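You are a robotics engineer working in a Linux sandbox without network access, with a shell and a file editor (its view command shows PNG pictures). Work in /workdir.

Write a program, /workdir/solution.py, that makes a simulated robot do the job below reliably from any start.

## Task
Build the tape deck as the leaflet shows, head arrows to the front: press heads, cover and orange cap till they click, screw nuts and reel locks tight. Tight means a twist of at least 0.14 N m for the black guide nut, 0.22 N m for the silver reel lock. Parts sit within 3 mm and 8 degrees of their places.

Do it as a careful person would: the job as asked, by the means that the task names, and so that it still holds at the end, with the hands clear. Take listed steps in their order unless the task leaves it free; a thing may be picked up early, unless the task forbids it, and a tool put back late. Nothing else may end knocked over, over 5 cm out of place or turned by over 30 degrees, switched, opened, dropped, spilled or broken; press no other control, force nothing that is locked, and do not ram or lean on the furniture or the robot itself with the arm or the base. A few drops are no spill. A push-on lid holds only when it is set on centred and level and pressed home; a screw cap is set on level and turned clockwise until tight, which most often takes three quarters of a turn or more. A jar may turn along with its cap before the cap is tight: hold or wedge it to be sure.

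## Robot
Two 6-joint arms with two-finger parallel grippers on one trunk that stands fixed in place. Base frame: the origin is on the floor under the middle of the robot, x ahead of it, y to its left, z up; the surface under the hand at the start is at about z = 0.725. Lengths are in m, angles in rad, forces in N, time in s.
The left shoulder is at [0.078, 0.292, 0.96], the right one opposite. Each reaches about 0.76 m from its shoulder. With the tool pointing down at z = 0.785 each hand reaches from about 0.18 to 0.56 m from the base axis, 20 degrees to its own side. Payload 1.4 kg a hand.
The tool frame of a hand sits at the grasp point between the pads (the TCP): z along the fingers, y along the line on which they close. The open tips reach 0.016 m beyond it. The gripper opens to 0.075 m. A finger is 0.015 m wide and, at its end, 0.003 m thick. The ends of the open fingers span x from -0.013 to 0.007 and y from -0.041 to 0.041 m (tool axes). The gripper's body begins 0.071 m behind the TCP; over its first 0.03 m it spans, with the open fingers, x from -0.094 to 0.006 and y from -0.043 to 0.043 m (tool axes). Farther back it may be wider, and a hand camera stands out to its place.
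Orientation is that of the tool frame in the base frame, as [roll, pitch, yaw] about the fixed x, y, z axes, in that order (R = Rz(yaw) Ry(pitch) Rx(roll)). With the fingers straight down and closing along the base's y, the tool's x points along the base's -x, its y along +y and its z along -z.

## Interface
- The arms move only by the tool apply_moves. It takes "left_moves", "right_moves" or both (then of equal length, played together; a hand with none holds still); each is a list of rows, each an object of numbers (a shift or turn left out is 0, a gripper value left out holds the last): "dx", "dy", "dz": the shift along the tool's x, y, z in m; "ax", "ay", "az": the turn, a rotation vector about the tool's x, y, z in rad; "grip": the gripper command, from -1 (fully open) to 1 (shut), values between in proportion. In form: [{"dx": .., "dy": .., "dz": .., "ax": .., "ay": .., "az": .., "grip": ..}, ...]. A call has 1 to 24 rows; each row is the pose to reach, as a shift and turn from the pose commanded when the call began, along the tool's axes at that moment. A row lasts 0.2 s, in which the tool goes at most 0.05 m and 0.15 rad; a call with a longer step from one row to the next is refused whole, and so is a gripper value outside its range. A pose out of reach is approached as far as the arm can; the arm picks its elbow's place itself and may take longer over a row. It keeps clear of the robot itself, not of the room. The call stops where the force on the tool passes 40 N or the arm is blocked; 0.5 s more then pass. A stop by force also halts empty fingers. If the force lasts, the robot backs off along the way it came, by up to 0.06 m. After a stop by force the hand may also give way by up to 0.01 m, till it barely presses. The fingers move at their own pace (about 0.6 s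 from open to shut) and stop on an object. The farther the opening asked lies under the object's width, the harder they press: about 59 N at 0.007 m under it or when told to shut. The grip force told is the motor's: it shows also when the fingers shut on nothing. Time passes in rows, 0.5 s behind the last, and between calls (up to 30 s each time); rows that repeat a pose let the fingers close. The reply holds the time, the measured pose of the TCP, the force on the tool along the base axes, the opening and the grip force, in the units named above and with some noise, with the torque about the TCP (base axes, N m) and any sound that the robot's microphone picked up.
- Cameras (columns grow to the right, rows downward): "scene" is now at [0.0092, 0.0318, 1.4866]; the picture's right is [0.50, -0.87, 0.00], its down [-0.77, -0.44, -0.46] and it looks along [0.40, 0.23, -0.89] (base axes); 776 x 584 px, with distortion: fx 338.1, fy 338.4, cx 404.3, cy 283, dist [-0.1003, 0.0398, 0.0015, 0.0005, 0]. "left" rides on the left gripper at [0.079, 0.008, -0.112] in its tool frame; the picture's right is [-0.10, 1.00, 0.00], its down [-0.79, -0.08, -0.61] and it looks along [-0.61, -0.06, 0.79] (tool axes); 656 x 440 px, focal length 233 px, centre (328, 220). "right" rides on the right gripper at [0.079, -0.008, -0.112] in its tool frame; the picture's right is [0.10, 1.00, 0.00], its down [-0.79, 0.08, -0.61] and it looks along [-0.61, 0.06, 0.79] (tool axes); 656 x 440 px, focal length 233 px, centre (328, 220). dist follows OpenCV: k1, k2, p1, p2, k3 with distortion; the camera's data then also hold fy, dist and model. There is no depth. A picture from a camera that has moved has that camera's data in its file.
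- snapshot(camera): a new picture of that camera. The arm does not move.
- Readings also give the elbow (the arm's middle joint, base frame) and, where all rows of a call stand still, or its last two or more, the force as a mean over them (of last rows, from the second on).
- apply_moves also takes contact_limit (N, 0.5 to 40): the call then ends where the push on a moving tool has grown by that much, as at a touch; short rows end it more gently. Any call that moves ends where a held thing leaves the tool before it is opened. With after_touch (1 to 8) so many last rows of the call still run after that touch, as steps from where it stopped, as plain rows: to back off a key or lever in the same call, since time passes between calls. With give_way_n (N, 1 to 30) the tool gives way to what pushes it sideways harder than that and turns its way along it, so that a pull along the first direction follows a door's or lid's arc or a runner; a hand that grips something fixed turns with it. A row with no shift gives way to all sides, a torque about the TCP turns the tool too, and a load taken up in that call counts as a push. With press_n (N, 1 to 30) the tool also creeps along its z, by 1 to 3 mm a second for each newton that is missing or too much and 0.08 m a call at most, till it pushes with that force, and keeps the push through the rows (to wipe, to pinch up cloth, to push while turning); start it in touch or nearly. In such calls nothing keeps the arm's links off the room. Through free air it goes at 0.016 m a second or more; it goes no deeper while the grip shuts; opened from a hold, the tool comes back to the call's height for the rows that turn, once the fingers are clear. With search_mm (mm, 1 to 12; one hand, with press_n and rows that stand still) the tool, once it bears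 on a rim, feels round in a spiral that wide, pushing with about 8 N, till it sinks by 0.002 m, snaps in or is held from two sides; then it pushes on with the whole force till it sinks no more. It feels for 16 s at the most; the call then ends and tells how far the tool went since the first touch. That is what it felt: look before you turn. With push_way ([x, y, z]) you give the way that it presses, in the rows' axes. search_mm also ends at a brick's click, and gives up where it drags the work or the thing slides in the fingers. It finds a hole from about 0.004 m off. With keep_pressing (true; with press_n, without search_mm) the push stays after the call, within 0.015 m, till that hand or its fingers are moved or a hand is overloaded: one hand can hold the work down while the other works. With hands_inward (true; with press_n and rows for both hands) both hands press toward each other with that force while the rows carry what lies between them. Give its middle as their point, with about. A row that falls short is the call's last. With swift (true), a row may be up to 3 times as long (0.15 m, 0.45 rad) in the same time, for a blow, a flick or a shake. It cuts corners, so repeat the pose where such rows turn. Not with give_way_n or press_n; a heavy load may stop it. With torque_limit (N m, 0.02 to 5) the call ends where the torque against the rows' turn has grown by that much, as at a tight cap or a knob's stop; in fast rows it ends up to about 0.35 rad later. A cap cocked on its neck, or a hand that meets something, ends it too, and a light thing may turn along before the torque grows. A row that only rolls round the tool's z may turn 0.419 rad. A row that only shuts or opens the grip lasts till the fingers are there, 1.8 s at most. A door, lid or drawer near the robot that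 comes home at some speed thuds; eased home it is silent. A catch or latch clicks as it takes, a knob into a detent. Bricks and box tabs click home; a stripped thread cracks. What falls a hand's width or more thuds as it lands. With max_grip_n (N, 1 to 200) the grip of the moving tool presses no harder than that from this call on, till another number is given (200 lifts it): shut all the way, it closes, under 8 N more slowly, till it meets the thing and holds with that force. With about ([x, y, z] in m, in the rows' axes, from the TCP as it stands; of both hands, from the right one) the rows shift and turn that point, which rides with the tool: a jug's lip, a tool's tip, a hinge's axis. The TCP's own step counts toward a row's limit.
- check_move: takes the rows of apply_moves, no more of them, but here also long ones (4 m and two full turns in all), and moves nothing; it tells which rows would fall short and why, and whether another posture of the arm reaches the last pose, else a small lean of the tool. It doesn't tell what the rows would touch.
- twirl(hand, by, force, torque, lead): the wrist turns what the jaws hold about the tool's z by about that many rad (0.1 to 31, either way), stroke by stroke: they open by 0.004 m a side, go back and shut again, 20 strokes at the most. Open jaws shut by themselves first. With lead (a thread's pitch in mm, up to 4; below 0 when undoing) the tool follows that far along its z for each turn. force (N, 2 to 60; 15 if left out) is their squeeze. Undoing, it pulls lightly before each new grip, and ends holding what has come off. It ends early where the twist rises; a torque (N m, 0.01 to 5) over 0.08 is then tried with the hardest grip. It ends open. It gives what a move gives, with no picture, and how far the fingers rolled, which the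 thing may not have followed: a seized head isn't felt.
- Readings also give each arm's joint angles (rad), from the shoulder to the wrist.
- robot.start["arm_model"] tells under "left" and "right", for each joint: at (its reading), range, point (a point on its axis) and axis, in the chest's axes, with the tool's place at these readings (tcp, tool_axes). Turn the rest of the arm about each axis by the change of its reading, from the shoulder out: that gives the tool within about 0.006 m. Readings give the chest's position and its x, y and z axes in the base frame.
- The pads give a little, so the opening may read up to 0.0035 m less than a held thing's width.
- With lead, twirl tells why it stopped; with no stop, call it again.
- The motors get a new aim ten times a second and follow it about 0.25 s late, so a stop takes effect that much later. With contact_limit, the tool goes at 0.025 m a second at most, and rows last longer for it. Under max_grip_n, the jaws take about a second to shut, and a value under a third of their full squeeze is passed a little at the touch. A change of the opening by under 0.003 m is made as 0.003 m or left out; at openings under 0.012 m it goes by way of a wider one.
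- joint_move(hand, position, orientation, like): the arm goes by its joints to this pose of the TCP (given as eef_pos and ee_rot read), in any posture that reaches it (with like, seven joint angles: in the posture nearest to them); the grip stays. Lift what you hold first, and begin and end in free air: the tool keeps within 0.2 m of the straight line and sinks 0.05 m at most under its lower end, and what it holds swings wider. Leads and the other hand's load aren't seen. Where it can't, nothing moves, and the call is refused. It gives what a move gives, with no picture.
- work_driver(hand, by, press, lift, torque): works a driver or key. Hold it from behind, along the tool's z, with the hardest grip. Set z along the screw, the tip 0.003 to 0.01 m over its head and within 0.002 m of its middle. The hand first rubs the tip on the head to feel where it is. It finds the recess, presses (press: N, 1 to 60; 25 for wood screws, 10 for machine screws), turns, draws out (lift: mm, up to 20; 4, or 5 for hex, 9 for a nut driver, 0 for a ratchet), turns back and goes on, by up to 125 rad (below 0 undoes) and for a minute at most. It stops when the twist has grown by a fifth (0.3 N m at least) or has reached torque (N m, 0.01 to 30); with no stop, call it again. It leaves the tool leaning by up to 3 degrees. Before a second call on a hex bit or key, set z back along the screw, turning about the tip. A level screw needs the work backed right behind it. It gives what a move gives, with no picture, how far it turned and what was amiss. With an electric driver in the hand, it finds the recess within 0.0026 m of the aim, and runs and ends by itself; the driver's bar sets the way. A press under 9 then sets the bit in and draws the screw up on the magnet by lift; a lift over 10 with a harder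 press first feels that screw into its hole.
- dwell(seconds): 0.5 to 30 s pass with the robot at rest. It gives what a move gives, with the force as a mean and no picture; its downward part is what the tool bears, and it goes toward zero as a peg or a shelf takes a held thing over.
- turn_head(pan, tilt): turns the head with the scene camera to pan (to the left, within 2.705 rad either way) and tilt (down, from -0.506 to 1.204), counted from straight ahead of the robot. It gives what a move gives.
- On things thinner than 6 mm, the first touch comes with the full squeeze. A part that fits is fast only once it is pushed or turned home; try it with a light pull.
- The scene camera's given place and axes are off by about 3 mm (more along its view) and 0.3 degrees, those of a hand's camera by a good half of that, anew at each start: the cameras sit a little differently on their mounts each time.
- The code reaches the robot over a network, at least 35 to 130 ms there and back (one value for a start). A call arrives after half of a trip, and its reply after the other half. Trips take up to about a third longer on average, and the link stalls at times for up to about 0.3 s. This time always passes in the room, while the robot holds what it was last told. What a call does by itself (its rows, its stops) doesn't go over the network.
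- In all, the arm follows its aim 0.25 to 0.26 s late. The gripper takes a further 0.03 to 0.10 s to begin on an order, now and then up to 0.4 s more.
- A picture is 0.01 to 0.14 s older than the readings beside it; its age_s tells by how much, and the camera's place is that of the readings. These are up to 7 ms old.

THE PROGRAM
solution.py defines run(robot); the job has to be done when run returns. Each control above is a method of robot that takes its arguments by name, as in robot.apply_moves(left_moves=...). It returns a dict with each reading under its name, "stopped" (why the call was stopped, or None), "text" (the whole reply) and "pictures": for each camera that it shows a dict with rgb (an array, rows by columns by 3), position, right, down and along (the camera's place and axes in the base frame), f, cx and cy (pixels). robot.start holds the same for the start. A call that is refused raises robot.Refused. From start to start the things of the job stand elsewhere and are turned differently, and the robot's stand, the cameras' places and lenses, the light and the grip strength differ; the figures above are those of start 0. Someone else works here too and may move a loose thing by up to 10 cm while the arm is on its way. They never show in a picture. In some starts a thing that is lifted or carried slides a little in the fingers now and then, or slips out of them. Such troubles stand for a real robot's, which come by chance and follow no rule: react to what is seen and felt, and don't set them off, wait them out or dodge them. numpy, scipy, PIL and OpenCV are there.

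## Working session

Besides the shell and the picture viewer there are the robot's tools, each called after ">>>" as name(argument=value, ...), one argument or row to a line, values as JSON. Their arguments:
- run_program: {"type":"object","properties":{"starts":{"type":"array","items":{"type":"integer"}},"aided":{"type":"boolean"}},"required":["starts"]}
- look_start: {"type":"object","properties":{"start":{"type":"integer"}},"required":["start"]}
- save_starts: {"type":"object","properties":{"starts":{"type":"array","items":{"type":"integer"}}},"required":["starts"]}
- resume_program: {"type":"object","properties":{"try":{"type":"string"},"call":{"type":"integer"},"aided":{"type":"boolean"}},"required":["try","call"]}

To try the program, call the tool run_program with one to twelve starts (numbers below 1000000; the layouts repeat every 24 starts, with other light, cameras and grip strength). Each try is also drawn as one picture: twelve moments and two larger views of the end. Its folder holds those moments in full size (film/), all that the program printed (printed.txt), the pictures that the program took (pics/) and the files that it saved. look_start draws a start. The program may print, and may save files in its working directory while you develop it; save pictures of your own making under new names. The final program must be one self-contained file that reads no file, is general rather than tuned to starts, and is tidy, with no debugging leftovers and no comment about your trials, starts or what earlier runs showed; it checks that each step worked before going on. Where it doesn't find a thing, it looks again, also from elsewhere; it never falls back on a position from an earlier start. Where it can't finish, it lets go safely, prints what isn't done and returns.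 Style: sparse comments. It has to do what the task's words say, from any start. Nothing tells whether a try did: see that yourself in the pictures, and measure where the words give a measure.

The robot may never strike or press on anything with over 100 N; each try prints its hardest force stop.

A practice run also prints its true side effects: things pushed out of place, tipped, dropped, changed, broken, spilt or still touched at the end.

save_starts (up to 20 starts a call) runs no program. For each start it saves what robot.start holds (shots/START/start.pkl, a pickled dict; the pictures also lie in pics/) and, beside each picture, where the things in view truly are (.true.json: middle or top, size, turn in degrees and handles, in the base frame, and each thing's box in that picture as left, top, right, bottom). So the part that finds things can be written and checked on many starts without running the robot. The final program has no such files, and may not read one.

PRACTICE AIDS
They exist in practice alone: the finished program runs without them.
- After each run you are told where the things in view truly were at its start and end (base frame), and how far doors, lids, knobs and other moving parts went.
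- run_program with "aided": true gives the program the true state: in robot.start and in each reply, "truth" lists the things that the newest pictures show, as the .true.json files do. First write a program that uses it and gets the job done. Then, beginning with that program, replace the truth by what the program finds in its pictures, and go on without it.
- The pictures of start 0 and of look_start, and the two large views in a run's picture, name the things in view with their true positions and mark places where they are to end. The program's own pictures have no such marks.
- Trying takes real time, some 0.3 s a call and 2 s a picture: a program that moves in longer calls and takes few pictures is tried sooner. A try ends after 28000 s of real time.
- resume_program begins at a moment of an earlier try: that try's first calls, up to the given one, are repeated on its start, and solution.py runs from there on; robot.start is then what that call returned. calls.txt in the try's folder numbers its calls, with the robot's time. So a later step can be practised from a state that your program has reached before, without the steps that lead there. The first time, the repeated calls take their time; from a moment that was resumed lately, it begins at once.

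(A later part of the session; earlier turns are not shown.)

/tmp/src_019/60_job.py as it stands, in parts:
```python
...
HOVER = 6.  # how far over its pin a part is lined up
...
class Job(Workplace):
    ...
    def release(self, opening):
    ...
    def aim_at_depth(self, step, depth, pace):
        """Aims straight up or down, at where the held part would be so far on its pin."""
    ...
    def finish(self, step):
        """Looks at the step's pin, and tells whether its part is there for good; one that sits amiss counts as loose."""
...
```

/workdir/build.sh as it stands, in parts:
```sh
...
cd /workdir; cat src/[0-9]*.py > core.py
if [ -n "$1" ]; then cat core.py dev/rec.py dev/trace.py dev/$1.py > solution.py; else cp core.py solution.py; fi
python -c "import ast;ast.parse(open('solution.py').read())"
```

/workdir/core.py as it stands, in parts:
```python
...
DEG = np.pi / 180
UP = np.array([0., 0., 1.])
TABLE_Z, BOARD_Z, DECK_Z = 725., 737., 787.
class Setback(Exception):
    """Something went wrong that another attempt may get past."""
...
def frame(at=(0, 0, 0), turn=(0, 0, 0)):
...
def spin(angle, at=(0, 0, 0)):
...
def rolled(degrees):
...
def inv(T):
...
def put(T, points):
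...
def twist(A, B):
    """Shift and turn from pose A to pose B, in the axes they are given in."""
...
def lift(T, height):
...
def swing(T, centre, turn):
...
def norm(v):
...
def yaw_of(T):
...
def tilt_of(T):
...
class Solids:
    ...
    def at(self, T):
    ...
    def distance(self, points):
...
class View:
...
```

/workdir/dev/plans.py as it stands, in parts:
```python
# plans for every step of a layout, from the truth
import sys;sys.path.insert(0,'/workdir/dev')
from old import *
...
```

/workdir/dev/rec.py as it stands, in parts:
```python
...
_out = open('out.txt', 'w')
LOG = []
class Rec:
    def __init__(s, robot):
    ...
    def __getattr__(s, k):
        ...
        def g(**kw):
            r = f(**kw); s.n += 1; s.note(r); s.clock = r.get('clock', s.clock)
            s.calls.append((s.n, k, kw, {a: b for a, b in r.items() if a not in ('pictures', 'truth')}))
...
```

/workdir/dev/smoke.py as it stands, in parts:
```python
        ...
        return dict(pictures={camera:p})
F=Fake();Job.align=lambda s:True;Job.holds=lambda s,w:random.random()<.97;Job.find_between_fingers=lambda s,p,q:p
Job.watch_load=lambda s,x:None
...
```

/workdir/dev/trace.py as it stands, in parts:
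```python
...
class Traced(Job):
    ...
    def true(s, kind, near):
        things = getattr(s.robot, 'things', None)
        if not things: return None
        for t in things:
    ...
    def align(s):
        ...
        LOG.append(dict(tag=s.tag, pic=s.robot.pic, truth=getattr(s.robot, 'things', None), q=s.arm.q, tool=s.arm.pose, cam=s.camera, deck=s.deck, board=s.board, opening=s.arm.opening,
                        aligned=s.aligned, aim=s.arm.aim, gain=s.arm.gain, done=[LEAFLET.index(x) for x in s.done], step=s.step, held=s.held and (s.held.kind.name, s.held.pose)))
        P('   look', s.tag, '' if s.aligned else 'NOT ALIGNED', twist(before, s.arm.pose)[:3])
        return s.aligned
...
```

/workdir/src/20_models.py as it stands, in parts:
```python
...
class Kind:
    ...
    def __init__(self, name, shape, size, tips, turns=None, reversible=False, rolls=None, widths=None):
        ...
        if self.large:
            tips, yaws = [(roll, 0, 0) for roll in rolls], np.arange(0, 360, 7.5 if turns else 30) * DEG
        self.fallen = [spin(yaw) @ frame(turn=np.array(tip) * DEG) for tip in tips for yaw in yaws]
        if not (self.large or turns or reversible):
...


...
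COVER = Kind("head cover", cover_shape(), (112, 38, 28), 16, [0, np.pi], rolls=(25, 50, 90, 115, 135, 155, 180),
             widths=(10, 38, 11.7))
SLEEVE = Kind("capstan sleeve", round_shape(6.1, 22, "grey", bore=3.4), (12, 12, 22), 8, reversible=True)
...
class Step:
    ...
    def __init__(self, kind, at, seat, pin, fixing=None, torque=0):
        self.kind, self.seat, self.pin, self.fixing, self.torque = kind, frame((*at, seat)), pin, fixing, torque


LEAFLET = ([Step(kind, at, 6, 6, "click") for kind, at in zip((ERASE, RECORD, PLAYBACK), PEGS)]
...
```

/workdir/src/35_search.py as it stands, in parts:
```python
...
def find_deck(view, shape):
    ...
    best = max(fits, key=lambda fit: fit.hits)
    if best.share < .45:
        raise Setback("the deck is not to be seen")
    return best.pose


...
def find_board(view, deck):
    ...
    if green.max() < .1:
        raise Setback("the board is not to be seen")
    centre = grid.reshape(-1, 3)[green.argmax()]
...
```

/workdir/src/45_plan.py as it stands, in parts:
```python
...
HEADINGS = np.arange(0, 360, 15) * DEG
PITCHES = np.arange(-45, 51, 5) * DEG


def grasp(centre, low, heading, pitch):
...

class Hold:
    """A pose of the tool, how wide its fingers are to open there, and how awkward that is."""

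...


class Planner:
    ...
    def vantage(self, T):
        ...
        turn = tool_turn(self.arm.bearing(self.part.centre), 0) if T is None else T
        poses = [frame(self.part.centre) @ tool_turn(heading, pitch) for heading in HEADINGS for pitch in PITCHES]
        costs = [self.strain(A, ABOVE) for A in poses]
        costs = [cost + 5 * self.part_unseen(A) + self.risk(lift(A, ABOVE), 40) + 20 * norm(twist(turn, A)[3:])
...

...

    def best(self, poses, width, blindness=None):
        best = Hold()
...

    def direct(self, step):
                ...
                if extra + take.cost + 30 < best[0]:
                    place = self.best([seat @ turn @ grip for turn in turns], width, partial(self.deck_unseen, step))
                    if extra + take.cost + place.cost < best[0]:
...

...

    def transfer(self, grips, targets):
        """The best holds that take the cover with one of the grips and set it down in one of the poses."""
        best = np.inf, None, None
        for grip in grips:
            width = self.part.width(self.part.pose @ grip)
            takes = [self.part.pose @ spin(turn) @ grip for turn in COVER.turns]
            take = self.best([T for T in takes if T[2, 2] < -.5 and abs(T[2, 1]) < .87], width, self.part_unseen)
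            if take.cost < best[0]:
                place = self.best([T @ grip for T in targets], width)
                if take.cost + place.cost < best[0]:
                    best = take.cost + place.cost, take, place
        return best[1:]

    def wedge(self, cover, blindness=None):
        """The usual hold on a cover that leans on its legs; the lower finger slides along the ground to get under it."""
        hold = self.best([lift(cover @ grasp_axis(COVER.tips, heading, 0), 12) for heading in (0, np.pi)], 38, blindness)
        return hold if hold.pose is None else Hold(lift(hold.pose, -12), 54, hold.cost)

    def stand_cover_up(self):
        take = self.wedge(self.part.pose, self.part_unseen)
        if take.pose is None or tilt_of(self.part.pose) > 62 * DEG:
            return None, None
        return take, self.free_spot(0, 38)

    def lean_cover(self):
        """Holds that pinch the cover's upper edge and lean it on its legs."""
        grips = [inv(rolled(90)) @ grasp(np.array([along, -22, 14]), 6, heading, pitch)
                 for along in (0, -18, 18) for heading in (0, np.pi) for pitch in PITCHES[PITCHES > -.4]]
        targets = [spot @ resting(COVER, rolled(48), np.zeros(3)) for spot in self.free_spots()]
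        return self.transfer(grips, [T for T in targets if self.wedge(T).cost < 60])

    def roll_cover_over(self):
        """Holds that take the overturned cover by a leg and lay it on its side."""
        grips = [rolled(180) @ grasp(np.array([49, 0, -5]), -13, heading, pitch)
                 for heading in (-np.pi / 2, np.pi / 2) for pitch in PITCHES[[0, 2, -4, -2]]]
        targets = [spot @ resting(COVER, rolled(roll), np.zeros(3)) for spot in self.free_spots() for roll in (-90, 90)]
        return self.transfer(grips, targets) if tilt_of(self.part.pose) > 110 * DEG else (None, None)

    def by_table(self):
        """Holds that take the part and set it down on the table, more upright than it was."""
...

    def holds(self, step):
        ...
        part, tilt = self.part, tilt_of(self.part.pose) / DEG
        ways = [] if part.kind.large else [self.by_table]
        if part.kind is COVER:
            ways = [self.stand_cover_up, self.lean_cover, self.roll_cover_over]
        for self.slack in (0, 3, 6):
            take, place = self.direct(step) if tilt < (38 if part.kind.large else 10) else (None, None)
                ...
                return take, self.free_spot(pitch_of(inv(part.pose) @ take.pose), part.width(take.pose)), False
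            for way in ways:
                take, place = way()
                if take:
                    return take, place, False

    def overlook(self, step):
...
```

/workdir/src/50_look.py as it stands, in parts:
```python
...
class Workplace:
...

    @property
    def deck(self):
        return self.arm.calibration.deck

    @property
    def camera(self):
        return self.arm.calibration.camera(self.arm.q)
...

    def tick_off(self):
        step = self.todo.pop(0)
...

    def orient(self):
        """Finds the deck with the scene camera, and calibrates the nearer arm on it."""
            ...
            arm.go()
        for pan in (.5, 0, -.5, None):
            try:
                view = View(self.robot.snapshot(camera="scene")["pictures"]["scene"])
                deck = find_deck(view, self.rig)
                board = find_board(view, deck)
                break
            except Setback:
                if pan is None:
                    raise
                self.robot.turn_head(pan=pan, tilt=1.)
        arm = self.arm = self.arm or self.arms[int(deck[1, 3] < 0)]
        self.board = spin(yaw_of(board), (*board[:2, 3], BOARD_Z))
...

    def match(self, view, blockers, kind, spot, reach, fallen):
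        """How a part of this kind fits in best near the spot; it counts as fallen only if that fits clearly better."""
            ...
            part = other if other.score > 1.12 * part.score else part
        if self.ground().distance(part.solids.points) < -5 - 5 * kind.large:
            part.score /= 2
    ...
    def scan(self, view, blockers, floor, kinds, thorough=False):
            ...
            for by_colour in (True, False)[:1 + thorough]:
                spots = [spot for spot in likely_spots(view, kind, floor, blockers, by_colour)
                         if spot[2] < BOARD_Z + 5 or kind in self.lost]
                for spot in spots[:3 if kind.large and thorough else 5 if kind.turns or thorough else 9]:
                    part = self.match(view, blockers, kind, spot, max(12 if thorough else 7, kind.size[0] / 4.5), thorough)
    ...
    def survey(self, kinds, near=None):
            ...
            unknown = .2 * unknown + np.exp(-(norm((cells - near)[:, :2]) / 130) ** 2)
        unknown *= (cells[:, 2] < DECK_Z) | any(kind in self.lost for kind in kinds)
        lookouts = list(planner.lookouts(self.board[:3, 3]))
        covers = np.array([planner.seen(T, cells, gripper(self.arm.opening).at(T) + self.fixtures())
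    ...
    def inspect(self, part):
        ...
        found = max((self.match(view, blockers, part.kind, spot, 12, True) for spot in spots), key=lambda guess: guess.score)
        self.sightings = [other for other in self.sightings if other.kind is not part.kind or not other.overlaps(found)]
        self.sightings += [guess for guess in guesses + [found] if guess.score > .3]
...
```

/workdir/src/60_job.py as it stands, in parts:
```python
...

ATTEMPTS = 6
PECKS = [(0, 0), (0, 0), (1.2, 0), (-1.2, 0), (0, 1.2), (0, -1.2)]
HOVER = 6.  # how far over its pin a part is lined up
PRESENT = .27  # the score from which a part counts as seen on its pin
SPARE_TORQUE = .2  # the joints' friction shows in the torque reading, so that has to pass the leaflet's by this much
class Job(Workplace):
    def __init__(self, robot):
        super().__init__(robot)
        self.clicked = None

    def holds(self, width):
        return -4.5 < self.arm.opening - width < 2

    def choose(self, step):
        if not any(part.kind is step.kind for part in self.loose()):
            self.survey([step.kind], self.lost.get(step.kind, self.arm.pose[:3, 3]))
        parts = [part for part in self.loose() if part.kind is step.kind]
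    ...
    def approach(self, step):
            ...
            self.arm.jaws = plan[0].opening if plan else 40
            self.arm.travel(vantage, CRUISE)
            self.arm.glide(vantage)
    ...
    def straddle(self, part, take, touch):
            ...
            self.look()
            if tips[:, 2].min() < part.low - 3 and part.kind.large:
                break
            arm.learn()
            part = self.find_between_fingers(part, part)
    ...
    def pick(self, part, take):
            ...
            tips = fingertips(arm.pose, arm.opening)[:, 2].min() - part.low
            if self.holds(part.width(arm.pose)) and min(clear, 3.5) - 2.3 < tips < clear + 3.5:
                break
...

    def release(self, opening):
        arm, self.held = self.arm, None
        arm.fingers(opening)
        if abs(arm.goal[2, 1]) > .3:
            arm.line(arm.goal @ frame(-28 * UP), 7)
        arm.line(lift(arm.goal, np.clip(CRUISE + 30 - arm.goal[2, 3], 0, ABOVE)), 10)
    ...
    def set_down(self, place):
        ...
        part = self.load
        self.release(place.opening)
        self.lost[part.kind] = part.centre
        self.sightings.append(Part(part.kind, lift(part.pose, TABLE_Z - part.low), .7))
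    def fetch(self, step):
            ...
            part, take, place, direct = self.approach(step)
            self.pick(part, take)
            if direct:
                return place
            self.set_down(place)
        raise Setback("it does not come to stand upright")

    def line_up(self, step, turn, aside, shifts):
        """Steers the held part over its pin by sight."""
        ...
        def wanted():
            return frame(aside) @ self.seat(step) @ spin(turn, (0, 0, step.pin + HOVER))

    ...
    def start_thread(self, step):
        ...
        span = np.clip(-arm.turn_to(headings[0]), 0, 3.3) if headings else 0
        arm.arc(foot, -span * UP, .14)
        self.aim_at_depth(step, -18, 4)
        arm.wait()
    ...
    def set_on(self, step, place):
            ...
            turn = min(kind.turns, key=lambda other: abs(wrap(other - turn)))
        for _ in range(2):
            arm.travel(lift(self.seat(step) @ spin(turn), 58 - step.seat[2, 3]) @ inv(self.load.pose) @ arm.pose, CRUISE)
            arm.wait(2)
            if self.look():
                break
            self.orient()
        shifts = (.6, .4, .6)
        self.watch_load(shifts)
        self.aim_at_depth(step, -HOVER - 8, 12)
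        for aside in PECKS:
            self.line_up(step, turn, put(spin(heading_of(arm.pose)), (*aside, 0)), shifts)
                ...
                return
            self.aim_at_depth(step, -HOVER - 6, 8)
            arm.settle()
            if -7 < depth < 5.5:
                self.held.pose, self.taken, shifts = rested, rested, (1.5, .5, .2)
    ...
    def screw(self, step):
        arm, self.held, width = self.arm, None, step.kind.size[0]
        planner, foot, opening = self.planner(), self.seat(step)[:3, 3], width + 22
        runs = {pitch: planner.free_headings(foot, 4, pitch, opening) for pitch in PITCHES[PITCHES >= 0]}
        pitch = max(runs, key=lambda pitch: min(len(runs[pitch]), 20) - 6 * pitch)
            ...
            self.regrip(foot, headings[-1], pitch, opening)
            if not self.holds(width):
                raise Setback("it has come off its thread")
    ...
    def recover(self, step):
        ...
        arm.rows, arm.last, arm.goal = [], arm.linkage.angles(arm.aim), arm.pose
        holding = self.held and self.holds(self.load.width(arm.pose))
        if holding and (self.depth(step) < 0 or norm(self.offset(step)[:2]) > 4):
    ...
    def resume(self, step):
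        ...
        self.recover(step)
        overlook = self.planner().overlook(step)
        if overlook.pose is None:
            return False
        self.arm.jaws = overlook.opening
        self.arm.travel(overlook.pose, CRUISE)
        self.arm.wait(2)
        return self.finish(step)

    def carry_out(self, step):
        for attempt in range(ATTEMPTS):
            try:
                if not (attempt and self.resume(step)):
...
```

```bash
cd /workdir; cp -r src /tmp/src_pre20; cat > /tmp/e1.py <<'E'
import sys;sys.path.insert(0,'/workdir/dev')
from ed import sub
J='src/60_job.py';L='src/50_look.py';P='src/45_plan.py';M='src/20_models.py'
# set_on / resume
sub(J,'''        for _ in range(2):
            arm.travel(lift(self.seat(step) @ spin(turn), 58 - step.seat[2, 3]) @ inv(self.load.pose) @ arm.pose, CRUISE)
            arm.wait(2)
            if self.look():
                break
            self.orient()
        shifts = (.6, .4, .6)
        self.watch_load(shifts)
        self.aim_at_depth(step, -HOVER - 8, 12)
''','''        arm.travel(lift(self.seat(step) @ spin(turn), 58 - step.seat[2, 3]) @ inv(self.load.pose) @ arm.pose, CRUISE)
        arm.wait(2)
        if self.look() < .4:
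            raise Setback("the deck is not where it was")
        shifts = (.6, .4, .6)
        self.watch_load(shifts)
        self.aim_at_depth(step, -step.hover - 8, 12)
''')
sub(J,'''            self.aim_at_depth(step, -HOVER - 6, 8)
            arm.settle()
            if -7 < depth < 5.5:''','''            self.aim_at_depth(step, -step.hover - 6, 8)
            arm.settle()
            if -7 < depth < 5.5 and not kind.large:''')
sub(J,'step.pin + HOVER','step.pin + step.hover')
sub(J,'''HOVER = 6.  # how far over its pin a part is lined up
''','')
sub(M,'''self.torque = kind, frame((*at, seat)), pin, fixing, torque
''','''self.torque = kind, frame((*at, seat)), pin, fixing, torque
        self.hover = 17. if kind is COVER else 6.  # how far over its pin it is lined up; the cover has to clear the heads
''')
sub(M,'widths=(10, 38, 11.7)','widths=(12.2, 38, 11.7)')
sub(J,'''        overlook = self.planner().overlook(step)
        if overlook.pose is None:
            return False
        self.arm.jaws = overlook.opening
        self.arm.travel(overlook.pose, CRUISE)
        self.arm.wait(2)
        return self.finish(step)
''','''        for first in (True, False):
            overlook = self.planner().overlook(step)
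            if overlook.pose is None:
                return False
            self.arm.jaws = overlook.opening
            self.arm.travel(overlook.pose, CRUISE)
            self.arm.wait(2)
            if self.look() >= .4 or not first:
                return self.finish(step)
            self.orient()
''')
# screw
sub(J,'arm.arc(foot, -span * UP, .14)\n            stiff','arm.arc(foot, arm.turn_to(headings[0]) * UP, .14)\n            stiff')
sub(P,'''    def best(self, poses,''','''    def hindrance(self, step, T):
        """What speaks against setting a part on from here: a poor view, or no room to start a thread."""
        turned = [swing(T, put(self.deck, step.seat[:3, 3]), -turn * UP) for turn in (.5, 1, 1.5) if step.fixing == "screw"]
        return self.deck_unseen(step, T) + 25 * sum(self.strain(A, 0) + self.risk(A, step.kind.size[0]) > 80 for A in turned)

    def best(self, poses,''')
sub(P,'for turn in turns], width, partial(self.deck_unseen, step))','for turn in turns], width, partial(self.hindrance, step))')
# bounded search, parts lost over the deck
sub(J,'''        self.clicked = None

    def holds''','''        self.clicked, self.searches = None, 0

    def holds''')
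sub(J,'''        if not any(part.kind is step.kind for part in self.loose()):
''','''        if self.searches < SEARCHES and not any(part.kind is step.kind for part in self.loose()):
            self.searches += 1
''')
sub(J,'ATTEMPTS = 6\n','ATTEMPTS = SEARCHES = 6  # for each step\n')
sub(J,'''    def carry_out(self, step):
''','''    def carry_out(self, step):
        self.searches = 0
''')
sub(J,'''            self.pick(part, take)
            if direct:''','''            try:
                self.pick(part, take)
            except Setback:
                self.doubt(part)
                raise
            self.lost.pop(part.kind, None)
            if direct:''')
sub(L,'''    def tick_off(self):''','''    def doubt(self, part):
        """A sighting that has let the hand down twice is dropped."""
        if any(part.overlaps(other) for other in self.mistakes):
            self.forget(part)
        self.mistakes.append(part)

    def tick_off(self):''')
sub(L,'''    def match(self, view,''','''    def may_lie(self, kind, spots):
        """Only a part that was lost above the deck may lie on it."""
        lost = self.lost.get(kind, np.zeros(3))
        return (spots[:, 2] < BOARD_Z + 10) | (lost[2] > DECK_Z) & (norm((spots - lost)[:, :2]) < 200)

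    def match(self, view,''')
sub(L,'''                spots = [spot for spot in likely_spots(view, kind, floor, blockers, by_colour)
                         if spot[2] < BOARD_Z + 5 or kind in self.lost]
''','''                spots = likely_spots(view, kind, floor, blockers, by_colour)
                spots = spots[self.may_lie(kind, spots)]
''')
sub(L,'''        unknown *= (cells[:, 2] < DECK_Z) | any(kind in self.lost for kind in kinds)
''','''        unknown *= np.any([self.may_lie(kind, cells) for kind in kinds], axis=0)
''')
sub(L,'''        if self.ground().distance(part.solids.points) < -5 - 5 * kind.large:''','''        if (self.ground() + self.rig.solids.at(self.deck)).distance(part.solids.points) < -5 - 5 * kind.large:''')
sub(L,'''        self.sightings = [other for other in self.sightings if other.kind is not part.kind''','''        axis = found.pose[:3, 2]
        if axis @ part.pose[:3, 2] < -.9 and abs(axis @ ray) < .35 * norm(ray) and not part.kind.large:
            found = Part(part.kind, swing(found.pose, found.centre, np.pi * UP), found.score)  # its ends do not show
        self.sightings = [other for other in self.sightings if other.kind is not part.kind''')
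sub(L,'''        for pan in (.5, 0, -.5, None):
            try:
                view = View(self.robot.snapshot(camera="scene")["pictures"]["scene"])
                deck = find_deck(view, self.rig)
                board = find_board(view, deck)
                break
            except Setback:
                if pan is None:
                    raise
                self.robot.turn_head(pan=pan, tilt=1.)
''','''        deck, board = self.glance()
''')
sub(L,'''    def orient(self):''','''    def glance(self):
        """The deck and the board as the scene camera sees them; the head turns if it has to."""
        for pan in (None, .5, 0, -.5):
            if pan is not None:
                self.robot.turn_head(pan=pan, tilt=1.)
            view = View(self.robot.snapshot(camera="scene")["pictures"]["scene"])
            deck = find_deck(view, self.rig)
            board = None if deck is None else find_board(view, deck)
            if board is not None:
                return deck, board
        raise Setback("the deck is not to be seen")

    def orient(self):''')
S='src/35_search.py'
sub(S,'''    if best.share < .45:
        raise Setback("the deck is not to be seen")
    return best.pose
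''','''    return best.pose if best.share >= .45 else None
''')
sub(S,'''        raise Setback("the board is not to be seen")''','''        return None''')
sub('dev/trace.py',"aligned=s.aligned,","aligned=s.aligned >= .6,")
sub('dev/trace.py',"'' if s.aligned else 'NOT ALIGNED', twist(before, s.arm.pose)[:3])","'' if s.aligned >= .6 else 'NOT ALIGNED', twist(before, s.arm.pose)[:3], round(s.aligned, 2))")
sub('dev/smoke.py',"Job.align=lambda s:True","Job.align=lambda s:1.")
sub('dev/rec.py',"            r = f(**kw); s.n += 1;","            if s.clock > CAP_ or _time.process_time() > 450: raise TimeoutError('dev cap')\n            r = f(**kw); s.n += 1;")
sub('dev/rec.py',"LOG = []\n","LOG = []; CAP_ = 2300\n")
E
python /tmp/e1.py; ./build.sh; cat /tmp/p1.py; sed -n 1,40p dev/plans.py
```

```text
import sys;sys.path.insert(0,'/workdir/dev')
from plans import *
for n in map(int,sys.argv[1:]):
  for roll,yaw in ((90,88),(-90,88),(50,60),(-50,100),(50,90),(133,-88),(133,92),(180,80),(25,90)):
    J=world(n);J.done,J.todo=LEAFLET[:3],LEAFLET[3:];c=[p for p in J.sightings if p.kind is COVER][0];t0=time.time()
    c=Part(COVER,resting(COVER,spin(yaw*DEG)@frame(turn=(roll*DEG,0,0)),np.array([*c.centre[:2],737])));pl=J.planner(c);r=pl.holds(LEAFLET[3]);cal=J.arm.calibration
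    if not r: print(n,roll,'NONE');continue
    take,place,d=r;T=place.pose@inv(take.pose)@c.pose
    print(n,roll,pl.slack,f"take {take.cost:.0f} {take.opening:.0f} {(cal.reading(take.pose)/DEG).round()} | {place.cost:.0f} {place.opening:.0f} {(cal.reading(place.pose)/DEG).round()} at {T[:3,3].round()} tilt {tilt_of(T)/DEG:.0f} {time.time()-t0:.0f}s")
    for k in range(3):
        if tilt_of(T)<.1 or roll not in (90,180): break
        c=Part(COVER,resting(COVER,spin(yaw_of(T))@rolled(np.sign(T[2,1])*(50 if tilt_of(T)<1.2 else 90)),np.array([*put(T,COVER.middle)[:2],725])));J.sightings=[p for p in J.sightings if p.kind is not COVER];pl=J.planner(c);take,place,d=pl.holds(LEAFLET[3]);T=place.pose@inv(take.pose)@c.pose
        print('     ',pl.slack,f"take {take.cost:.0f} {take.opening:.0f} {(cal.reading(take.pose)/DEG).round()} | {place.cost:.0f} {(cal.reading(place.pose)/DEG).round()} tilt {tilt_of(T)/DEG:.0f}")
# plans for every step of a layout, from the truth
import sys;sys.path.insert(0,'/workdir/dev')
from old import *
import json,time,types
def world(n):
    st=pickle.load(open(f'/workdir/shots/{n}/start.pkl','rb'));T=[]
    for c in('scene','left','right'):
        for t in json.load(open(f'/workdir/shots/{n}/pics/000_{c}.true.json'))['things']:
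            if not any(t['centre']==u['centre'] for u in T): T.append(t)
    J=Job(types.SimpleNamespace(start=st));J.arm=J.arms[0];D=tpose([t for t in T if 'deck' in t['name']][0]);D[2,3]=787;J.arm.calibration.deck=D
    y=320 if D[1,3]>300 else 270;x=570 if n==23 else 520;J.board=frame((x,y,737));J.view=View(st['pictures']['left']);K={k.name:k for k in KINDS}
    for t in T:
        if t['name'] in K:
            k=K[t['name']];R=spin(t['yaw']*DEG)@frame(turn=(TIP[0]*t['tilt']*DEG,TIP[1]*t['tilt']*DEG,0));J.sightings.append(Part(k,frame(np.array(t['centre'])*1e3)@R@frame(-k.middle)))
    for k,p in((COVER,(x-9,y-268,737)),(CAP,(x-68,y+240,737))):
        if not any(s.kind is k for s in J.sightings): J.sightings.append(Part(k,spin(-np.pi/2,p)))
    J.arm.q=J.arm.linkage.angles(frame((440,300,880))@tool_turn(0,0))
    return J
TIP=(1,0)
if __name__=='__main__':
  for n in map(int,sys.argv[1:]):
    J=world(n);t0=time.time();print('layout',n,len(list(J.planner().lookouts(J.board[:3,3]))),round(time.time()-t0,1))
    for step in LEAFLET:
        parts=[p for p in J.loose() if p.kind is step.kind];t0=time.time()
        if parts:
            part=min(parts,key=lambda p:norm(p.centre-J.seat(step)[:3,3]));pl=J.planner(part);take,place=pl.direct(step) if part.upright else (None,None);d=take is not None
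            if not d: take,place=pl.by_table()
            c=J.arm.calibration;pit=lambda T:round(np.arcsin(T[:3,2]@spin(heading_of(T))[:3,0])/DEG)
            s=f"{d} p{pit(take.pose)}/{pit(place.pose)} {take.cost:.0f} {take.opening:.0f} {(c.reading(take.pose)/DEG).round()} | {place.cost:.0f} {place.opening:.0f} {(c.reading(place.pose)/DEG).round()}" if take else 'NONE'
            if take and pl.part_unseen(take.pose)>15: V=pl.vantage(take.pose);s+=f' VANT h{heading_of(V)/DEG:.0f} p{pit(V)} {pl.part_unseen(lift(V,-ABOVE))} risk {pl.risk(take.pose,take.opening):.0f}'
            J.sightings.remove(part)
        else: s='-'
        if step.fixing=='screw':
            pl=J.planner();s+=' runs '+str([len(pl.free_headings(J.seat(step)[:3,3],4,p,step.kind.size[0]+22)) for p in PITCHES[PITCHES>=0]])
        print('  ',step.kind.name[-12:],s,round(time.time()-t0,1));J.tick_off()
```

```bash
cd /workdir; cat > /tmp/e2.py <<'E'
import sys,re;sys.path.insert(0,'/workdir/dev')
from ed import sub
J='src/60_job.py';L='src/50_look.py';P='src/45_plan.py';M='src/20_models.py'
s=open('/workdir/'+P).read();a=s.index('    def transfer(');b=s.index('    def by_table(')
s=s[:a]+'''    def transfer(self, grips, targets):
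        """The best holds that take the cover with one of the grips and set it down in one of the poses."""
        best, options = (np.inf, None, None), []
        leans = {0, 3.3 * self.slack * DEG, -3.3 * self.slack * DEG}  # the squeeze turns it by so much
        for grip in grips:
            width = self.part.width(self.part.pose @ grip)
            takes = [self.part.pose @ spin(turn) @ swing(grip, put(grip, 8 * UP), (lean, 0, 0))
                     for turn in COVER.turns for lean in leans]
            takes = [T for T in takes if T[2, 2] < -.5 and abs(T[2, 1]) < .87]
            options.append((self.best(takes, width, self.part_unseen), grip, width))
        for take, grip, width in sorted(options, key=lambda option: option[0].cost):
            if take.cost + 25 < best[0]:
                place = self.best([T for T in np.reshape(targets, (-1, 4, 4)) @ grip if T[2, 2] < -.4], width)
                if take.cost + place.cost < best[0]:
                    best = take.cost + place.cost, take, place
        return best[1:]

    def turn_cover(self):
        """A fallen cover is stood on its end, and from there on its legs; else it is brought out into the open."""
        ways = [(heading, pitch) for heading in (0, np.pi) for pitch in PITCHES[1::2]]
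        on_top = [grasp_axis(COVER.tips, *way) for way in ways]
        from_below = [rolled(180) @ grasp_axis(-26.5, *way) for way in ways]
        by_edge = [rolled(-90) @ grasp(np.array([along, -22, 16]), 8, *way) for along in (0, -15, 15) for way in ways]
        spots = np.array(self.free_spots())

        def laid(roll, tip=0):
            return spots @ resting(COVER, frame(turn=(roll * DEG, tip * DEG, 0)), np.zeros(3))

        ends = [end for end in (*laid(0, 87), *laid(0, -87))
                if min(self.strain(T) for T in end @ on_top if -.8 < T[2, 2] < -.6) < 18]
        for grips, targets in ((on_top, laid(0)), (from_below + by_edge, ends), (from_below, laid(180)), (by_edge, laid(48))):
            take, place = self.transfer(grips, targets)
            if take:
                break
        return take, place

'''+s[b:]
open('/workdir/'+P,'w').write(s)
sub(P,'''        ways = [] if part.kind.large else [self.by_table]
        if part.kind is COVER:
            ways = [self.stand_cover_up, self.lean_cover, self.roll_cover_over]
''','')
sub(P,'''            for way in ways:
                take, place = way()
                if take:
                    return take, place, False
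''','''            if part.kind is COVER or not part.kind.large:
                take, place = self.turn_cover() if part.kind is COVER else self.by_table()
            if take:
                return take, place, False
''')
sub(P,'''        poses = [frame(self.part.centre) @ tool_turn(heading, pitch) for heading in HEADINGS for pitch in PITCHES]
''','''        over = frame((*self.part.centre[:2], max(self.part.centre[2], self.part.high - 14)))
        poses = [over @ tool_turn(heading, pitch) for heading in HEADINGS for pitch in PITCHES]
''')
sub('src/35_search.py','''    @property
    def upright(self):''','''    @property
    def high(self):
        return self.solids.points[:, 2].max()

    @property
    def upright(self):''')
sub(J,'self.arm.travel(vantage, CRUISE)','self.arm.travel(vantage, max(CRUISE, part.high + 70))')
sub(J,'''            if tips[:, 2].min() < part.low - 3 and part.kind.large:
                break
''','')
sub(J,'''    def release(self, opening):
        arm, self.held = self.arm, None
        arm.fingers(opening)
        if abs(arm.goal[2, 1]) > .3:
''','''    def release(self, opening, backwards=False):
        arm, self.held = self.arm, None
        arm.fingers(opening)
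        if backwards or abs(arm.goal[2, 1]) > .3:
''')
sub(J,'''        self.release(place.opening)
        self.lost[part.kind]''','''        self.release(place.opening, backwards=True)
        self.lost[part.kind]''')
sub(M,'''            tips, yaws = [(roll, 0, 0) for roll in rolls], np.arange(0, 360, 7.5 if turns else 30) * DEG
''','''            tips = [(roll, 0, 0) for roll in rolls] + tips[:1 if turns else 0]
            yaws = np.arange(0, 360, 7.5 if turns else 30) * DEG
''')
E
python /tmp/e2.py; ./build.sh; cat > /tmp/p1.py <<'E'
import sys;sys.path.insert(0,'/workdir/dev')
from plans import *
for n in map(int,sys.argv[1:]):
  for roll,yaw in ((90,88),(-90,88),(48,60),(-48,100),(48,90),(133,-88),(180,80),(180,20),(25,90)):
    J=world(n);J.done,J.todo=LEAFLET[:3],LEAFLET[3:];c=[p for p in J.sightings if p.kind is COVER][0];t0=time.time();s=f'{n} {roll}'
    c=Part(COVER,resting(COVER,spin(yaw*DEG)@frame(turn=(roll*DEG,0,0)),np.array([*c.centre[:2],737])));J.sightings=[p for p in J.sightings if p.kind is not COVER];cal=J.arm.calibration
    for k in range(5):
        pl=J.planner(c);r=pl.holds(LEAFLET[3])
        if not r: s+=' NONE';break
        take,place,d=r;T=place.pose@inv(take.pose)@c.pose
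        s+=f" | s{pl.slack} {take.cost:.0f} p{pitch_of(take.pose)/DEG:.0f} r{np.arcsin(take.pose[2,1])/DEG:.0f} > {place.cost:.0f} p{pitch_of(place.pose)/DEG:.0f} t{tilt_of(T)/DEG:.0f} e{abs(T[2,0]):.0f}"+(' V' if pl.part_unseen(take.pose)>15 else '')
        if d: break
        c=Part(COVER,T);J.arm.q=cal.reading(place.pose)
    print(s,f'{time.time()-t0:.0f}s',flush=True)
E
(python /tmp/p1.py 7 23 > /tmp/o1 2>&1 & python /tmp/p1.py 3 11 > /tmp/o2 2>&1; wait); cat /tmp/o1 /tmp/o2
```

```text
7 90 | s0 31 p30 r0 > 29 p-60 t87 e1 | s0 27 p-37 r-0 > 31 p50 t0 e0 | s0 21 p0 r0 > 39 p0 t0 e0 1s
7 -90 | s0 29 p30 r0 > 29 p-60 t87 e1 | s0 27 p-37 r0 > 32 p50 t0 e0 | s0 20 p-0 r0 > 40 p0 t0 e0 1s
7 48 | s0 45 p30 r-42 > 30 p-60 t87 e1 | s0 27 p-37 r-0 > 32 p50 t0 e0 | s0 20 p0 r0 > 40 p0 t0 e0 1s
7 -48 | s6 50 p10 r28 > 17 p10 t20 e0 | s0 22 p0 r20 > 19 p0 t0 e0 | s0 18 p0 r-0 > 38 p0 t0 e0 1s
7 48 | s0 28 p20 r42 > 27 p20 t48 e0 | s0 26 p30 r42 > 29 p-60 t87 e1 | s0 29 p-37 r-0 > 31 p50 t0 e0 | s0 21 p0 r0 > 39 p0 t0 e0 1s
7 133 | s0 34 p-10 r43 > 26 p-10 t48 e0 | s0 35 p-30 r-42 > 49 p60 t87 e1 | s0 44 p-40 r3 > 29 p-40 t87 e1 | s0 38 p-37 r-0 > 31 p50 t0 e0 | s0 21 p0 r-0 > 39 p0 t0 e0 2s
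7 180 | s0 61 p30 r0 > 33 p-63 t87 e1 | s0 31 p-57 r-0 > 24 p30 t0 e0 | s0 18 p0 r-0 > 39 p0 t0 e0 1s
7 180 | s0 35 p40 r-0 > 27 p-53 t87 e1 | s0 29 p-47 r-0 > 27 p40 t0 e0 | s0 19 p0 r-0 > 39 p0 t0 e0 1s
7 25 | s3 34 p10 r55 > 27 p10 t38 e0 | s0 39 p10 r-38 > 16 p10 t0 e0 | s0 14 p0 r0 > 38 p0 t0 e0 1s
23 90 | s3 33 p40 r10 > 28 p-50 t87 e1 | s0 24 p-39 r3 > 33 p-40 t87 e1 | s0 33 p-40 r-3 > 31 p-40 t87 e1 | s0 25 p-40 r-3 > 25 p-40 t87 e1 | s0 24 p-40 r-3 > 24 p-40 t87 e1 2s
23 -90 | s0 38 p40 r0 > 27 p-50 t87 e1 | s0 23 p-40 r-3 > 31 p-40 t87 e1 | s0 24 p-40 r-3 > 24 p-40 t87 e1 | s0 24 p-40 r-3 > 24 p-40 t87 e1 | s0 24 p-40 r-3 > 24 p-40 t87 e1 1s
23 48 | s0 41 p30 r-42 > 30 p-60 t87 e1 | s0 29 p-40 r3 > 27 p-40 t87 e1 | s0 24 p-40 r3 > 24 p-40 t87 e1 | s0 24 p-40 r3 > 24 p-40 t87 e1 | s0 24 p-40 r3 > 24 p-40 t87 e1 1s
23 -48 | s3 59 p0 r38 > 19 p0 t10 e0 | s0 18 p0 r10 > 17 p0 t0 e0 | s0 17 p0 r-0 > 17 p0 t0 e0 | s0 17 p0 r0 > 17 p0 t0 e0 | s0 17 p0 r-0 > 17 p0 t0 e0 2s
23 48 | s0 35 p30 r42 > 31 p-60 t87 e1 | s0 24 p-40 r3 > 24 p-40 t87 e1 | s0 22 p-40 r3 > 32 p-40 t87 e1 | s0 33 p-40 r-3 > 31 p-40 t87 e1 | s0 25 p-40 r-3 > 25 p-40 t87 e1 1s
23 133 | s0 48 p30 r43 > 30 p-60 t87 e1 | s0 29 p-40 r3 > 27 p-40 t87 e1 | s0 24 p-40 r3 > 24 p-40 t87 e1 | s0 24 p-40 r3 > 24 p-40 t87 e1 | s0 24 p-40 r3 > 24 p-40 t87 e1 1s
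23 180 | s3 72 p30 r10 > 34 p-63 t87 e1 | s0 31 p-47 r-1 > 23 p40 t0 e0 | s0 16 p20 r0 > 37 p20 t0 e0 1s
23 180 | s0 37 p50 r-0 > 27 p-43 t87 e1 | s0 28 p-37 r-0 > 25 p50 t0 e0 | s0 18 p20 r0 > 38 p20 t0 e0 0s
23 25 | s3 34 p-0 r55 > 26 p0 t38 e0 | s0 42 p20 r-38 > 17 p20 t0 e0 | s0 14 p20 r-0 > 36 p20 t0 e0 1s
3 90 | s0 31 p30 r0 > 29 p-60 t87 e1 | s0 27 p-37 r-0 > 32 p50 t0 e0 | s0 20 p-0 r0 > 41 p0 t0 e0 1s
3 -90 | s0 28 p30 r0 > 29 p-60 t87 e1 | s0 27 p-37 r0 > 30 p50 t0 e0 | s0 20 p-0 r0 > 41 p0 t0 e0 1s
3 48 | s0 45 p30 r-42 > 29 p-60 t87 e1 | s0 27 p-37 r-0 > 30 p50 t0 e0 | s0 20 p0 r0 > 41 p0 t0 e0 1s
3 -48 | s3 59 p0 r38 > 19 p0 t10 e0 | s0 18 p0 r10 > 38 p0 t0 e0 1s
3 48 | s0 28 p10 r42 > 27 p10 t48 e0 | s0 30 p30 r42 > 30 p-60 t87 e1 | s0 29 p-37 r-0 > 31 p50 t0 e0 | s0 20 p0 r-0 > 41 p0 t0 e0 2s
3 133 | s0 29 p10 r43 > 27 p10 t48 e0 | s0 28 p30 r-42 > 29 p-60 t87 e1 | s0 29 p-37 r-0 > 30 p50 t0 e0 | s0 20 p0 r-0 > 41 p0 t0 e0 2s
3 180 | s0 61 p30 r0 > 33 p-63 t87 e1 | s0 29 p-47 r-0 > 26 p40 t0 e0 | s0 19 p0 r-0 > 40 p0 t0 e0 1s
3 180 | s0 35 p40 r-0 > 27 p-53 t87 e1 | s0 29 p-47 r-0 > 25 p40 t0 e0 | s0 19 p0 r-0 > 40 p0 t0 e0 1s
3 25 | s3 33 p10 r55 > 26 p10 t38 e0 | s0 42 p20 r-38 > 18 p20 t0 e0 | s0 16 p0 r0 > 38 p0 t0 e0 1s
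11 90 | s0 31 p40 r0 > 27 p-50 t87 e1 | s0 22 p-40 r3 > 21 p-40 t87 e1 | s0 21 p-40 r3 > 21 p-40 t87 e1 | s0 21 p-40 r3 > 21 p-40 t87 e1 | s0 21 p-40 r3 > 21 p-40 t87 e1 1s
11 -90 | s0 29 p40 r0 > 28 p-50 t87 e1 | s0 22 p-40 r-3 > 22 p-40 t87 e1 | s0 22 p-40 r-3 > 22 p-40 t87 e1 | s0 22 p-40 r-3 > 22 p-40 t87 e1 | s0 22 p-40 r-3 > 22 p-40 t87 e1 1s
11 48 | s0 39 p30 r-42 > 30 p-60 t87 e1 | s0 24 p-40 r-3 > 23 p-40 t87 e1 | s0 22 p-40 r-3 > 22 p-40 t87 e1 | s0 22 p-40 r-3 > 22 p-40 t87 e1 | s0 22 p-40 r-3 > 22 p-40 t87 e1 1s
11 -48 | s3 50 p30 r38 > 20 p30 t10 e0 | s0 20 p0 r10 > 33 p0 t0 e0 0s
11 48 | s0 29 p30 r42 > 29 p-60 t87 e1 | s0 23 p-40 r3 > 22 p-40 t87 e1 | s0 21 p-40 r3 > 21 p-40 t87 e1 | s0 21 p-40 r3 > 21 p-40 t87 e1 | s0 21 p-40 r3 > 21 p-40 t87 e1 1s
11 133 | s0 28 p30 r43 > 30 p-60 t87 e1 | s0 24 p-40 r-3 > 23 p-40 t87 e1 | s0 22 p-40 r-3 > 22 p-40 t87 e1 | s0 22 p-40 r-3 > 22 p-40 t87 e1 | s0 22 p-40 r-3 > 22 p-40 t87 e1 1s
11 180 | s0 58 p30 r0 > 33 p-63 t87 e1 | s0 29 p-47 r-0 > 24 p40 t0 e0 | s0 19 p0 r-0 > 34 p0 t0 e0 0s
11 180 | s0 33 p40 r-0 > 28 p-53 t87 e1 | s0 29 p-47 r-0 > 24 p40 t0 e0 | s0 19 p0 r-0 > 34 p0 t0 e0 0s
11 25 | s3 48 p50 r-15 > 26 p50 t10 e0 | s0 23 p0 r-10 > 35 p0 t0 e0 0s
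```

```bash
cd /workdir; cat > /tmp/e3.py <<'E'
import sys,re;sys.path.insert(0,'/workdir/dev')
from ed import sub
J='src/60_job.py';L='src/50_look.py';P='src/45_plan.py';M='src/20_models.py'
s=open('/workdir/'+P).read();a=s.index('    def turn_cover(');b=s.index('    def by_table(')
s=s[:a]+'''    def turn_cover(self):
        """A fallen cover is stood on its end, and from there on its legs; else it is brought out into the open."""
        def grips(turn, centres, low, pitches):
            return np.array([turn @ (grasp(np.array(centre), low, heading, pitch * DEG) if centre else
                                     grasp_axis(low, heading, pitch * DEG))
                             for centre in centres for heading in (0, np.pi) for pitch in pitches])

        def laid(roll, tip, onward):
            """Poses on the table from which one of the onward grips takes it."""
            poses = np.array(self.free_spots()) @ resting(COVER, frame(turn=(roll * DEG, tip * DEG, 0)), np.zeros(3))
            return [T for T in poses if self.best([A for A in T @ onward if A[2, 2] < -.6], 38).cost < 45]

        on_top = partial(grips, np.eye(4), [None], COVER.tips)
        from_below = partial(grips, rolled(180), [None], -26.5)
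        by_edge = partial(grips, rolled(-90), [(along, -22, 16) for along in (0, -15, 15)], 8)
        pitches = range(-40, 51, 10)
        if abs(self.part.pose[2, 0]) > .8 or tilt_of(self.part.pose) < 38 * DEG:
            take, place = self.transfer(on_top(pitches), laid(0, 0, on_top([20])))
            if take:
                return take, place
        ends = laid(0, 87, on_top([40, 50])) + laid(0, -87, on_top([40, 50]))
        take, place = self.transfer([*from_below(pitches), *by_edge(pitches)], ends)
        if not take:
            take, place = self.transfer(from_below(pitches), laid(180, 0, from_below([40])))
        if not take:
            take, place = self.transfer(by_edge(pitches), laid(48, 0, by_edge([40])[:2]))
        return take, place

'''+s[b:]
open('/workdir/'+P,'w').write(s)
sub('/tmp/p1.py',"        c=Part(COVER,T);","        if abs(T[2,0])<.5 and .3<tilt_of(T)<1.3: T=resting(COVER,spin(yaw_of(T))@rolled(np.sign(T[2,1])*48),np.array([*put(T,COVER.middle)[:2],725]))\n        c=Part(COVER,T);")
E
python /tmp/e3.py; ./build.sh; (python /tmp/p1.py 7 23 > /tmp/o1 2>&1 & python /tmp/p1.py 11 > /tmp/o2 2>&1; wait); cat /tmp/o1 /tmp/o2 | sed 's/ r-\?0 / /g; s/ e0//g; s/s0 //g'
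```

```text
7 90 | 31 p30 > 29 p-60 t87 e1 | 27 p-37 > 31 p50 t0 | 21 p0 > 39 p0 t0 5s
7 -90 | 29 p30 > 29 p-60 t87 e1 | 27 p-37 > 32 p50 t0 | 20 p-0 > 40 p0 t0 2s
7 48 | 45 p30 r-42 > 30 p-60 t87 e1 | 27 p-37 > 32 p50 t0 | 20 p0 > 40 p0 t0 2s
7 -48 | s6 93 p40 r-22 > 27 p-50 t87 e1 | 24 p-41 r-3 > 22 p-40 t87 e1 | 38 p-37 > 30 p50 t0 | 20 p0 > 39 p0 t0 6s
7 48 | s3 29 p30 r32 > 28 p-60 t87 e1 | 26 p-51 r3 > 23 p-50 t87 e1 | 27 p-37 > 30 p50 t0 | 21 p0 > 39 p0 t0 5s
7 133 | s6 30 p30 r23 > 28 p-60 t87 e1 | 30 p-37 r1 > 32 p50 t0 | 20 p0 > 40 p0 t0 5s
7 180 | 61 p30 > 33 p-63 t87 e1 | 31 p-57 > 24 p30 t0 | 18 p0 > 39 p0 t0 2s
7 180 | 35 p40 > 27 p-53 t87 e1 | 31 p-57 > 24 p30 t0 | 19 p0 > 38 p0 t0 2s
7 25 | s6 41 p30 r-5 > 25 p30 t20 | 44 p-30 r42 > 35 p60 t87 e1 | 33 p47 > 28 p-40 t0 | 25 p0 > 37 p0 t0 6s
23 90 | s3 33 p40 r10 > 34 p-50 t87 e1 | 44 p-37 r-1 > 25 p50 t0 | 18 p20 > 38 p20 t0 2s
23 -90 | 38 p40 > 30 p-50 t87 e1 | 35 p-37 > 26 p50 t0 | 18 p20 > 38 p20 t0 1s
23 48 | 41 p30 r-42 > 32 p-60 t87 e1 | 34 p-37 > 26 p50 t0 | 18 p20 > 38 p20 t0 1s
23 -48 NONE 3s
23 48 | 35 p30 r42 > 37 p-60 t87 e1 | 38 p-37 > 26 p50 t0 | 18 p20 > 38 p20 t0 1s
23 133 | 48 p30 r43 > 32 p-60 t87 e1 | 34 p-37 > 26 p50 t0 | 18 p20 > 38 p20 t0 1s
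23 180 | s3 72 p30 r10 > 34 p-63 t87 e1 | 31 p-47 r-1 > 23 p40 t0 | 16 p20 > 37 p20 t0 2s
23 180 | 37 p40 > 28 p-53 t87 e1 | 28 p-37 > 26 p50 t0 | 18 p20 > 38 p20 t0 1s
23 25 | s6 34 p30 r45 > 37 p-60 t87 e1 | 38 p51 r-3 > 26 p50 t87 e1 | 34 p-37 > 20 p50 t0 | 18 p20 > 38 p20 t0 5s
11 90 | s3 41 p50 > 44 p-40 t87 e1 | 26 p-47 > 24 p40 t0 | 19 p0 > 34 p0 t0 7s
11 -90 | 41 p-40 > 26 p50 t87 e1 | 34 p-37 > 20 p50 t0 | 20 p0 > 35 p0 t0 1s
11 48 | 50 p-30 r42 > 32 p60 t87 e1 | 35 p-37 > 20 p50 t0 | 20 p0 > 35 p0 t0 1s
11 -48 | s3 88 p-40 r32 > 26 p50 t87 e1 | 32 p-37 r-1 > 20 p50 t0 | 20 p0 > 35 p0 t0 2s
11 48 | 39 p-30 r42 > 32 p60 t87 e1 | 35 p-37 > 20 p50 t0 | 20 p-0 > 35 p0 t0 1s
11 133 | 62 p-30 r-43 > 32 p60 t87 e1 | 35 p-37 > 20 p50 t0 | 20 p0 > 35 p0 t0 1s
11 180 | 58 p30 > 33 p-63 t87 e1 | 29 p-47 > 24 p40 t0 | 19 p0 > 34 p0 t0 1s
11 180 | 33 p40 > 29 p-53 t87 e1 | 31 p-47 > 22 p40 t0 | 19 p0 > 34 p0 t0 1s
11 25 | s3 48 p50 r-15 > 26 p50 t10 | 23 p0 r-10 > 35 p0 t0 2s
```

```bash
cd /workdir; cat > /tmp/e4.py <<'E'
import sys,re;sys.path.insert(0,'/workdir/dev')
from ed import sub
J='src/60_job.py';L='src/50_look.py';P='src/45_plan.py';M='src/20_models.py'
s=open('/workdir/'+P).read();a=s.index('    def turn_cover(');b=s.index('    def by_table(')
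s=s[:a]+'''    def lodgings(self, turn, onward):
        """Poses for the cover on the table, turned like this (in degrees), from which one of the onward grips takes it."""
        poses = np.array(self.free_spots()) @ resting(COVER, frame(turn=np.array(turn) * DEG), np.zeros(3))
        return [T for T in poses if self.best([A for A in T @ onward if A[2, 2] < -.6], 38).cost < 45]

    def turn_cover(self):
        """A fallen cover is stood on its end, and from there on its legs; else it is brought out into the open."""
        ends = [T for tip in (87, -87) for T in self.lodgings((0, tip, 0), cover_grips("top", 40, 50))]
        ways = [(cover_grips("below") + cover_grips("edge"), ends),
                (cover_grips("below"), self.lodgings((180, 0, 0), cover_grips("below", 40))),
                (cover_grips("edge"), self.lodgings((48, 0, 0), cover_grips("edge", 40)))]
        upright = cover_grips("top"), self.lodgings((0, 0, 0), cover_grips("top", 20))
        if abs(self.part.pose[2, 0]) > .8 or tilt_of(self.part.pose) < 38 * DEG:
            ways.insert(0, upright)
        elif self.slack == SLACKS[-1]:
            ways.append(upright)
        return next((holds for holds in (self.transfer(*way) for way in ways) if holds[0]), (None, None))

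'''+s[b:]
open('/workdir/'+P,'w').write(s)
sub(P,'''class Hold:''','''def cover_grips(side, *pitches):
    """The tool in the cover's frame: across its width from the top or from below, or pinching a long edge."""
    ways = [(heading, pitch * DEG) for heading in (0, np.pi) for pitch in pitches or range(-40, 51, 10)]
    if side == "edge":
        return [rolled(-90) @ grasp(np.array([along, -22, 16]), 8, *way) for along in (0, -15, 15) for way in ways]
    return [grasp_axis(COVER.tips, *way) if side == "top" else rolled(180) @ grasp_axis(-26.5, *way) for way in ways]


class Hold:''')
sub(P,'for self.slack in (0, 3, 6):','for self.slack in SLACKS:')
sub(P,'PITCHES = np.arange(-45, 51, 5) * DEG\n','PITCHES = np.arange(-45, 51, 5) * DEG\nSLACKS = 0, 3, 6  # by how much the hand may come nearer to things if there is no other way\n')
sub(J,'''    def holds(self, width):
        return -4.5 < self.arm.opening - width < 2
''','''    def holds(self, part):
        return -4.5 < self.arm.opening - part.width(self.arm.pose) < (6 if part.kind.large else 2)
''')
sub(J,'self.holds(part.width(arm.pose))','self.holds(part)')
sub(J,'if not self.holds(width):','if not self.holds(Part(step.kind, self.seat(step))):')
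sub(J,'self.holds(self.load.width(arm.pose))','self.holds(self.load)')
sub(J,'''        arm, self.held, width = self.arm, None, step.kind.size[0]
        planner, foot, opening = self.planner(), self.seat(step)[:3, 3], width + 22
''','''        arm, self.held = self.arm, None
        planner, foot, opening = self.planner(), self.seat(step)[:3, 3], step.kind.size[0] + 22
''')
E
python /tmp/e4.py; ./build.sh; (python /tmp/p1.py 23 > /tmp/o1 2>&1 & python dev/smoke.py 3 > /tmp/o2 2>&1; wait); cat /tmp/o1 | sed 's/ r-\?0 / /g; s/ e0//g; s/s0 //g'; tail -5 /tmp/o2; cat /tmp/s1.py
```

```text
23 90 | s3 33 p40 r10 > 34 p-50 t87 e1 | 44 p-37 r-1 > 25 p50 t0 | 18 p20 > 38 p20 t0 10s
23 -90 | 38 p40 > 30 p-50 t87 e1 | 35 p-37 > 26 p50 t0 | 18 p20 > 38 p20 t0 2s
23 48 | 41 p30 r-42 > 32 p-60 t87 e1 | 34 p-37 > 26 p50 t0 | 18 p20 > 38 p20 t0 2s
23 -48 | s6 39 p20 r28 > 18 p20 t20 | 27 p40 r-42 > 32 p-50 t87 e1 | 35 p-37 > 25 p50 t0 | 18 p20 > 38 p20 t0 6s
23 48 | 35 p30 r42 > 37 p-60 t87 e1 | 38 p-37 > 26 p50 t0 | 18 p20 > 38 p20 t0 2s
23 133 | 48 p30 r43 > 32 p-60 t87 e1 | 34 p-37 > 26 p50 t0 | 18 p20 > 38 p20 t0 2s
23 180 | s3 72 p30 r10 > 34 p-63 t87 e1 | 31 p-47 r-1 > 23 p40 t0 | 16 p20 > 37 p20 t0 3s
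23 180 | 37 p40 > 28 p-53 t87 e1 | 28 p-37 > 26 p50 t0 | 18 p20 > 38 p20 t0 2s
23 25 | s6 34 p30 r45 > 37 p-60 t87 e1 | 38 p51 r-3 > 26 p50 t87 e1 | 34 p-37 > 20 p50 t0 | 18 p20 > 38 p20 t0 5s
Stopped: force
Not done: black erase head, red record head, green playback head, head cover, capstan sleeve, rubber pinch roller, orange roller cap, brass spacer, brass spacer, guide roller, guide roller, black guide nut, black guide nut, full silver reel, empty gold reel, silver reel lock, silver reel lock
import sys;sys.path.insert(0,'/workdir/dev')
from plans import *
for n in (3,8):
    J=world(n)
    for i in range(4):
        J.sightings=[p for p in J.sightings if p.kind is not LEAFLET[i].kind];J.tick_off()
    p=[p for p in J.sightings if p.kind is SLEEVE][0];pl=J.planner(p);c=J.arm.calibration;reel=[q for q in J.sightings if q.kind is GOLD_REEL][0].solids;deck=J.rig.solids.at(J.deck)
    for pitch in PITCHES[PITCHES>.55]:
        s=''
        for h in (-20,0,10,20,30,40):
            T=frame(p.pose[:3,3])@grasp_axis(SLEEVE.tips+4,h*DEG,pitch);st=pl.strain(T);F=gripper(24).at(T);C=CAMERA_BOX.at(T)
            if st<np.inf: s+=f" | h{h} s{st:.0f} d{F.clearance(deck):.0f}/{C.clearance(deck):.0f} r{F.clearance(reel):.0f}/{C.clearance(reel):.0f} g{C.clearance(pl.ground):.0f}"
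        print(round(pitch/DEG),s)
    print(pl.direct(LEAFLET[4]));r=pl.holds(LEAFLET[4]);print(pl.slack,r[0].cost,r[0].opening,heading_of(r[0].pose)/DEG,pitch_of(r[0].pose)/DEG,r[0].pose[:3,3],r[2])
```

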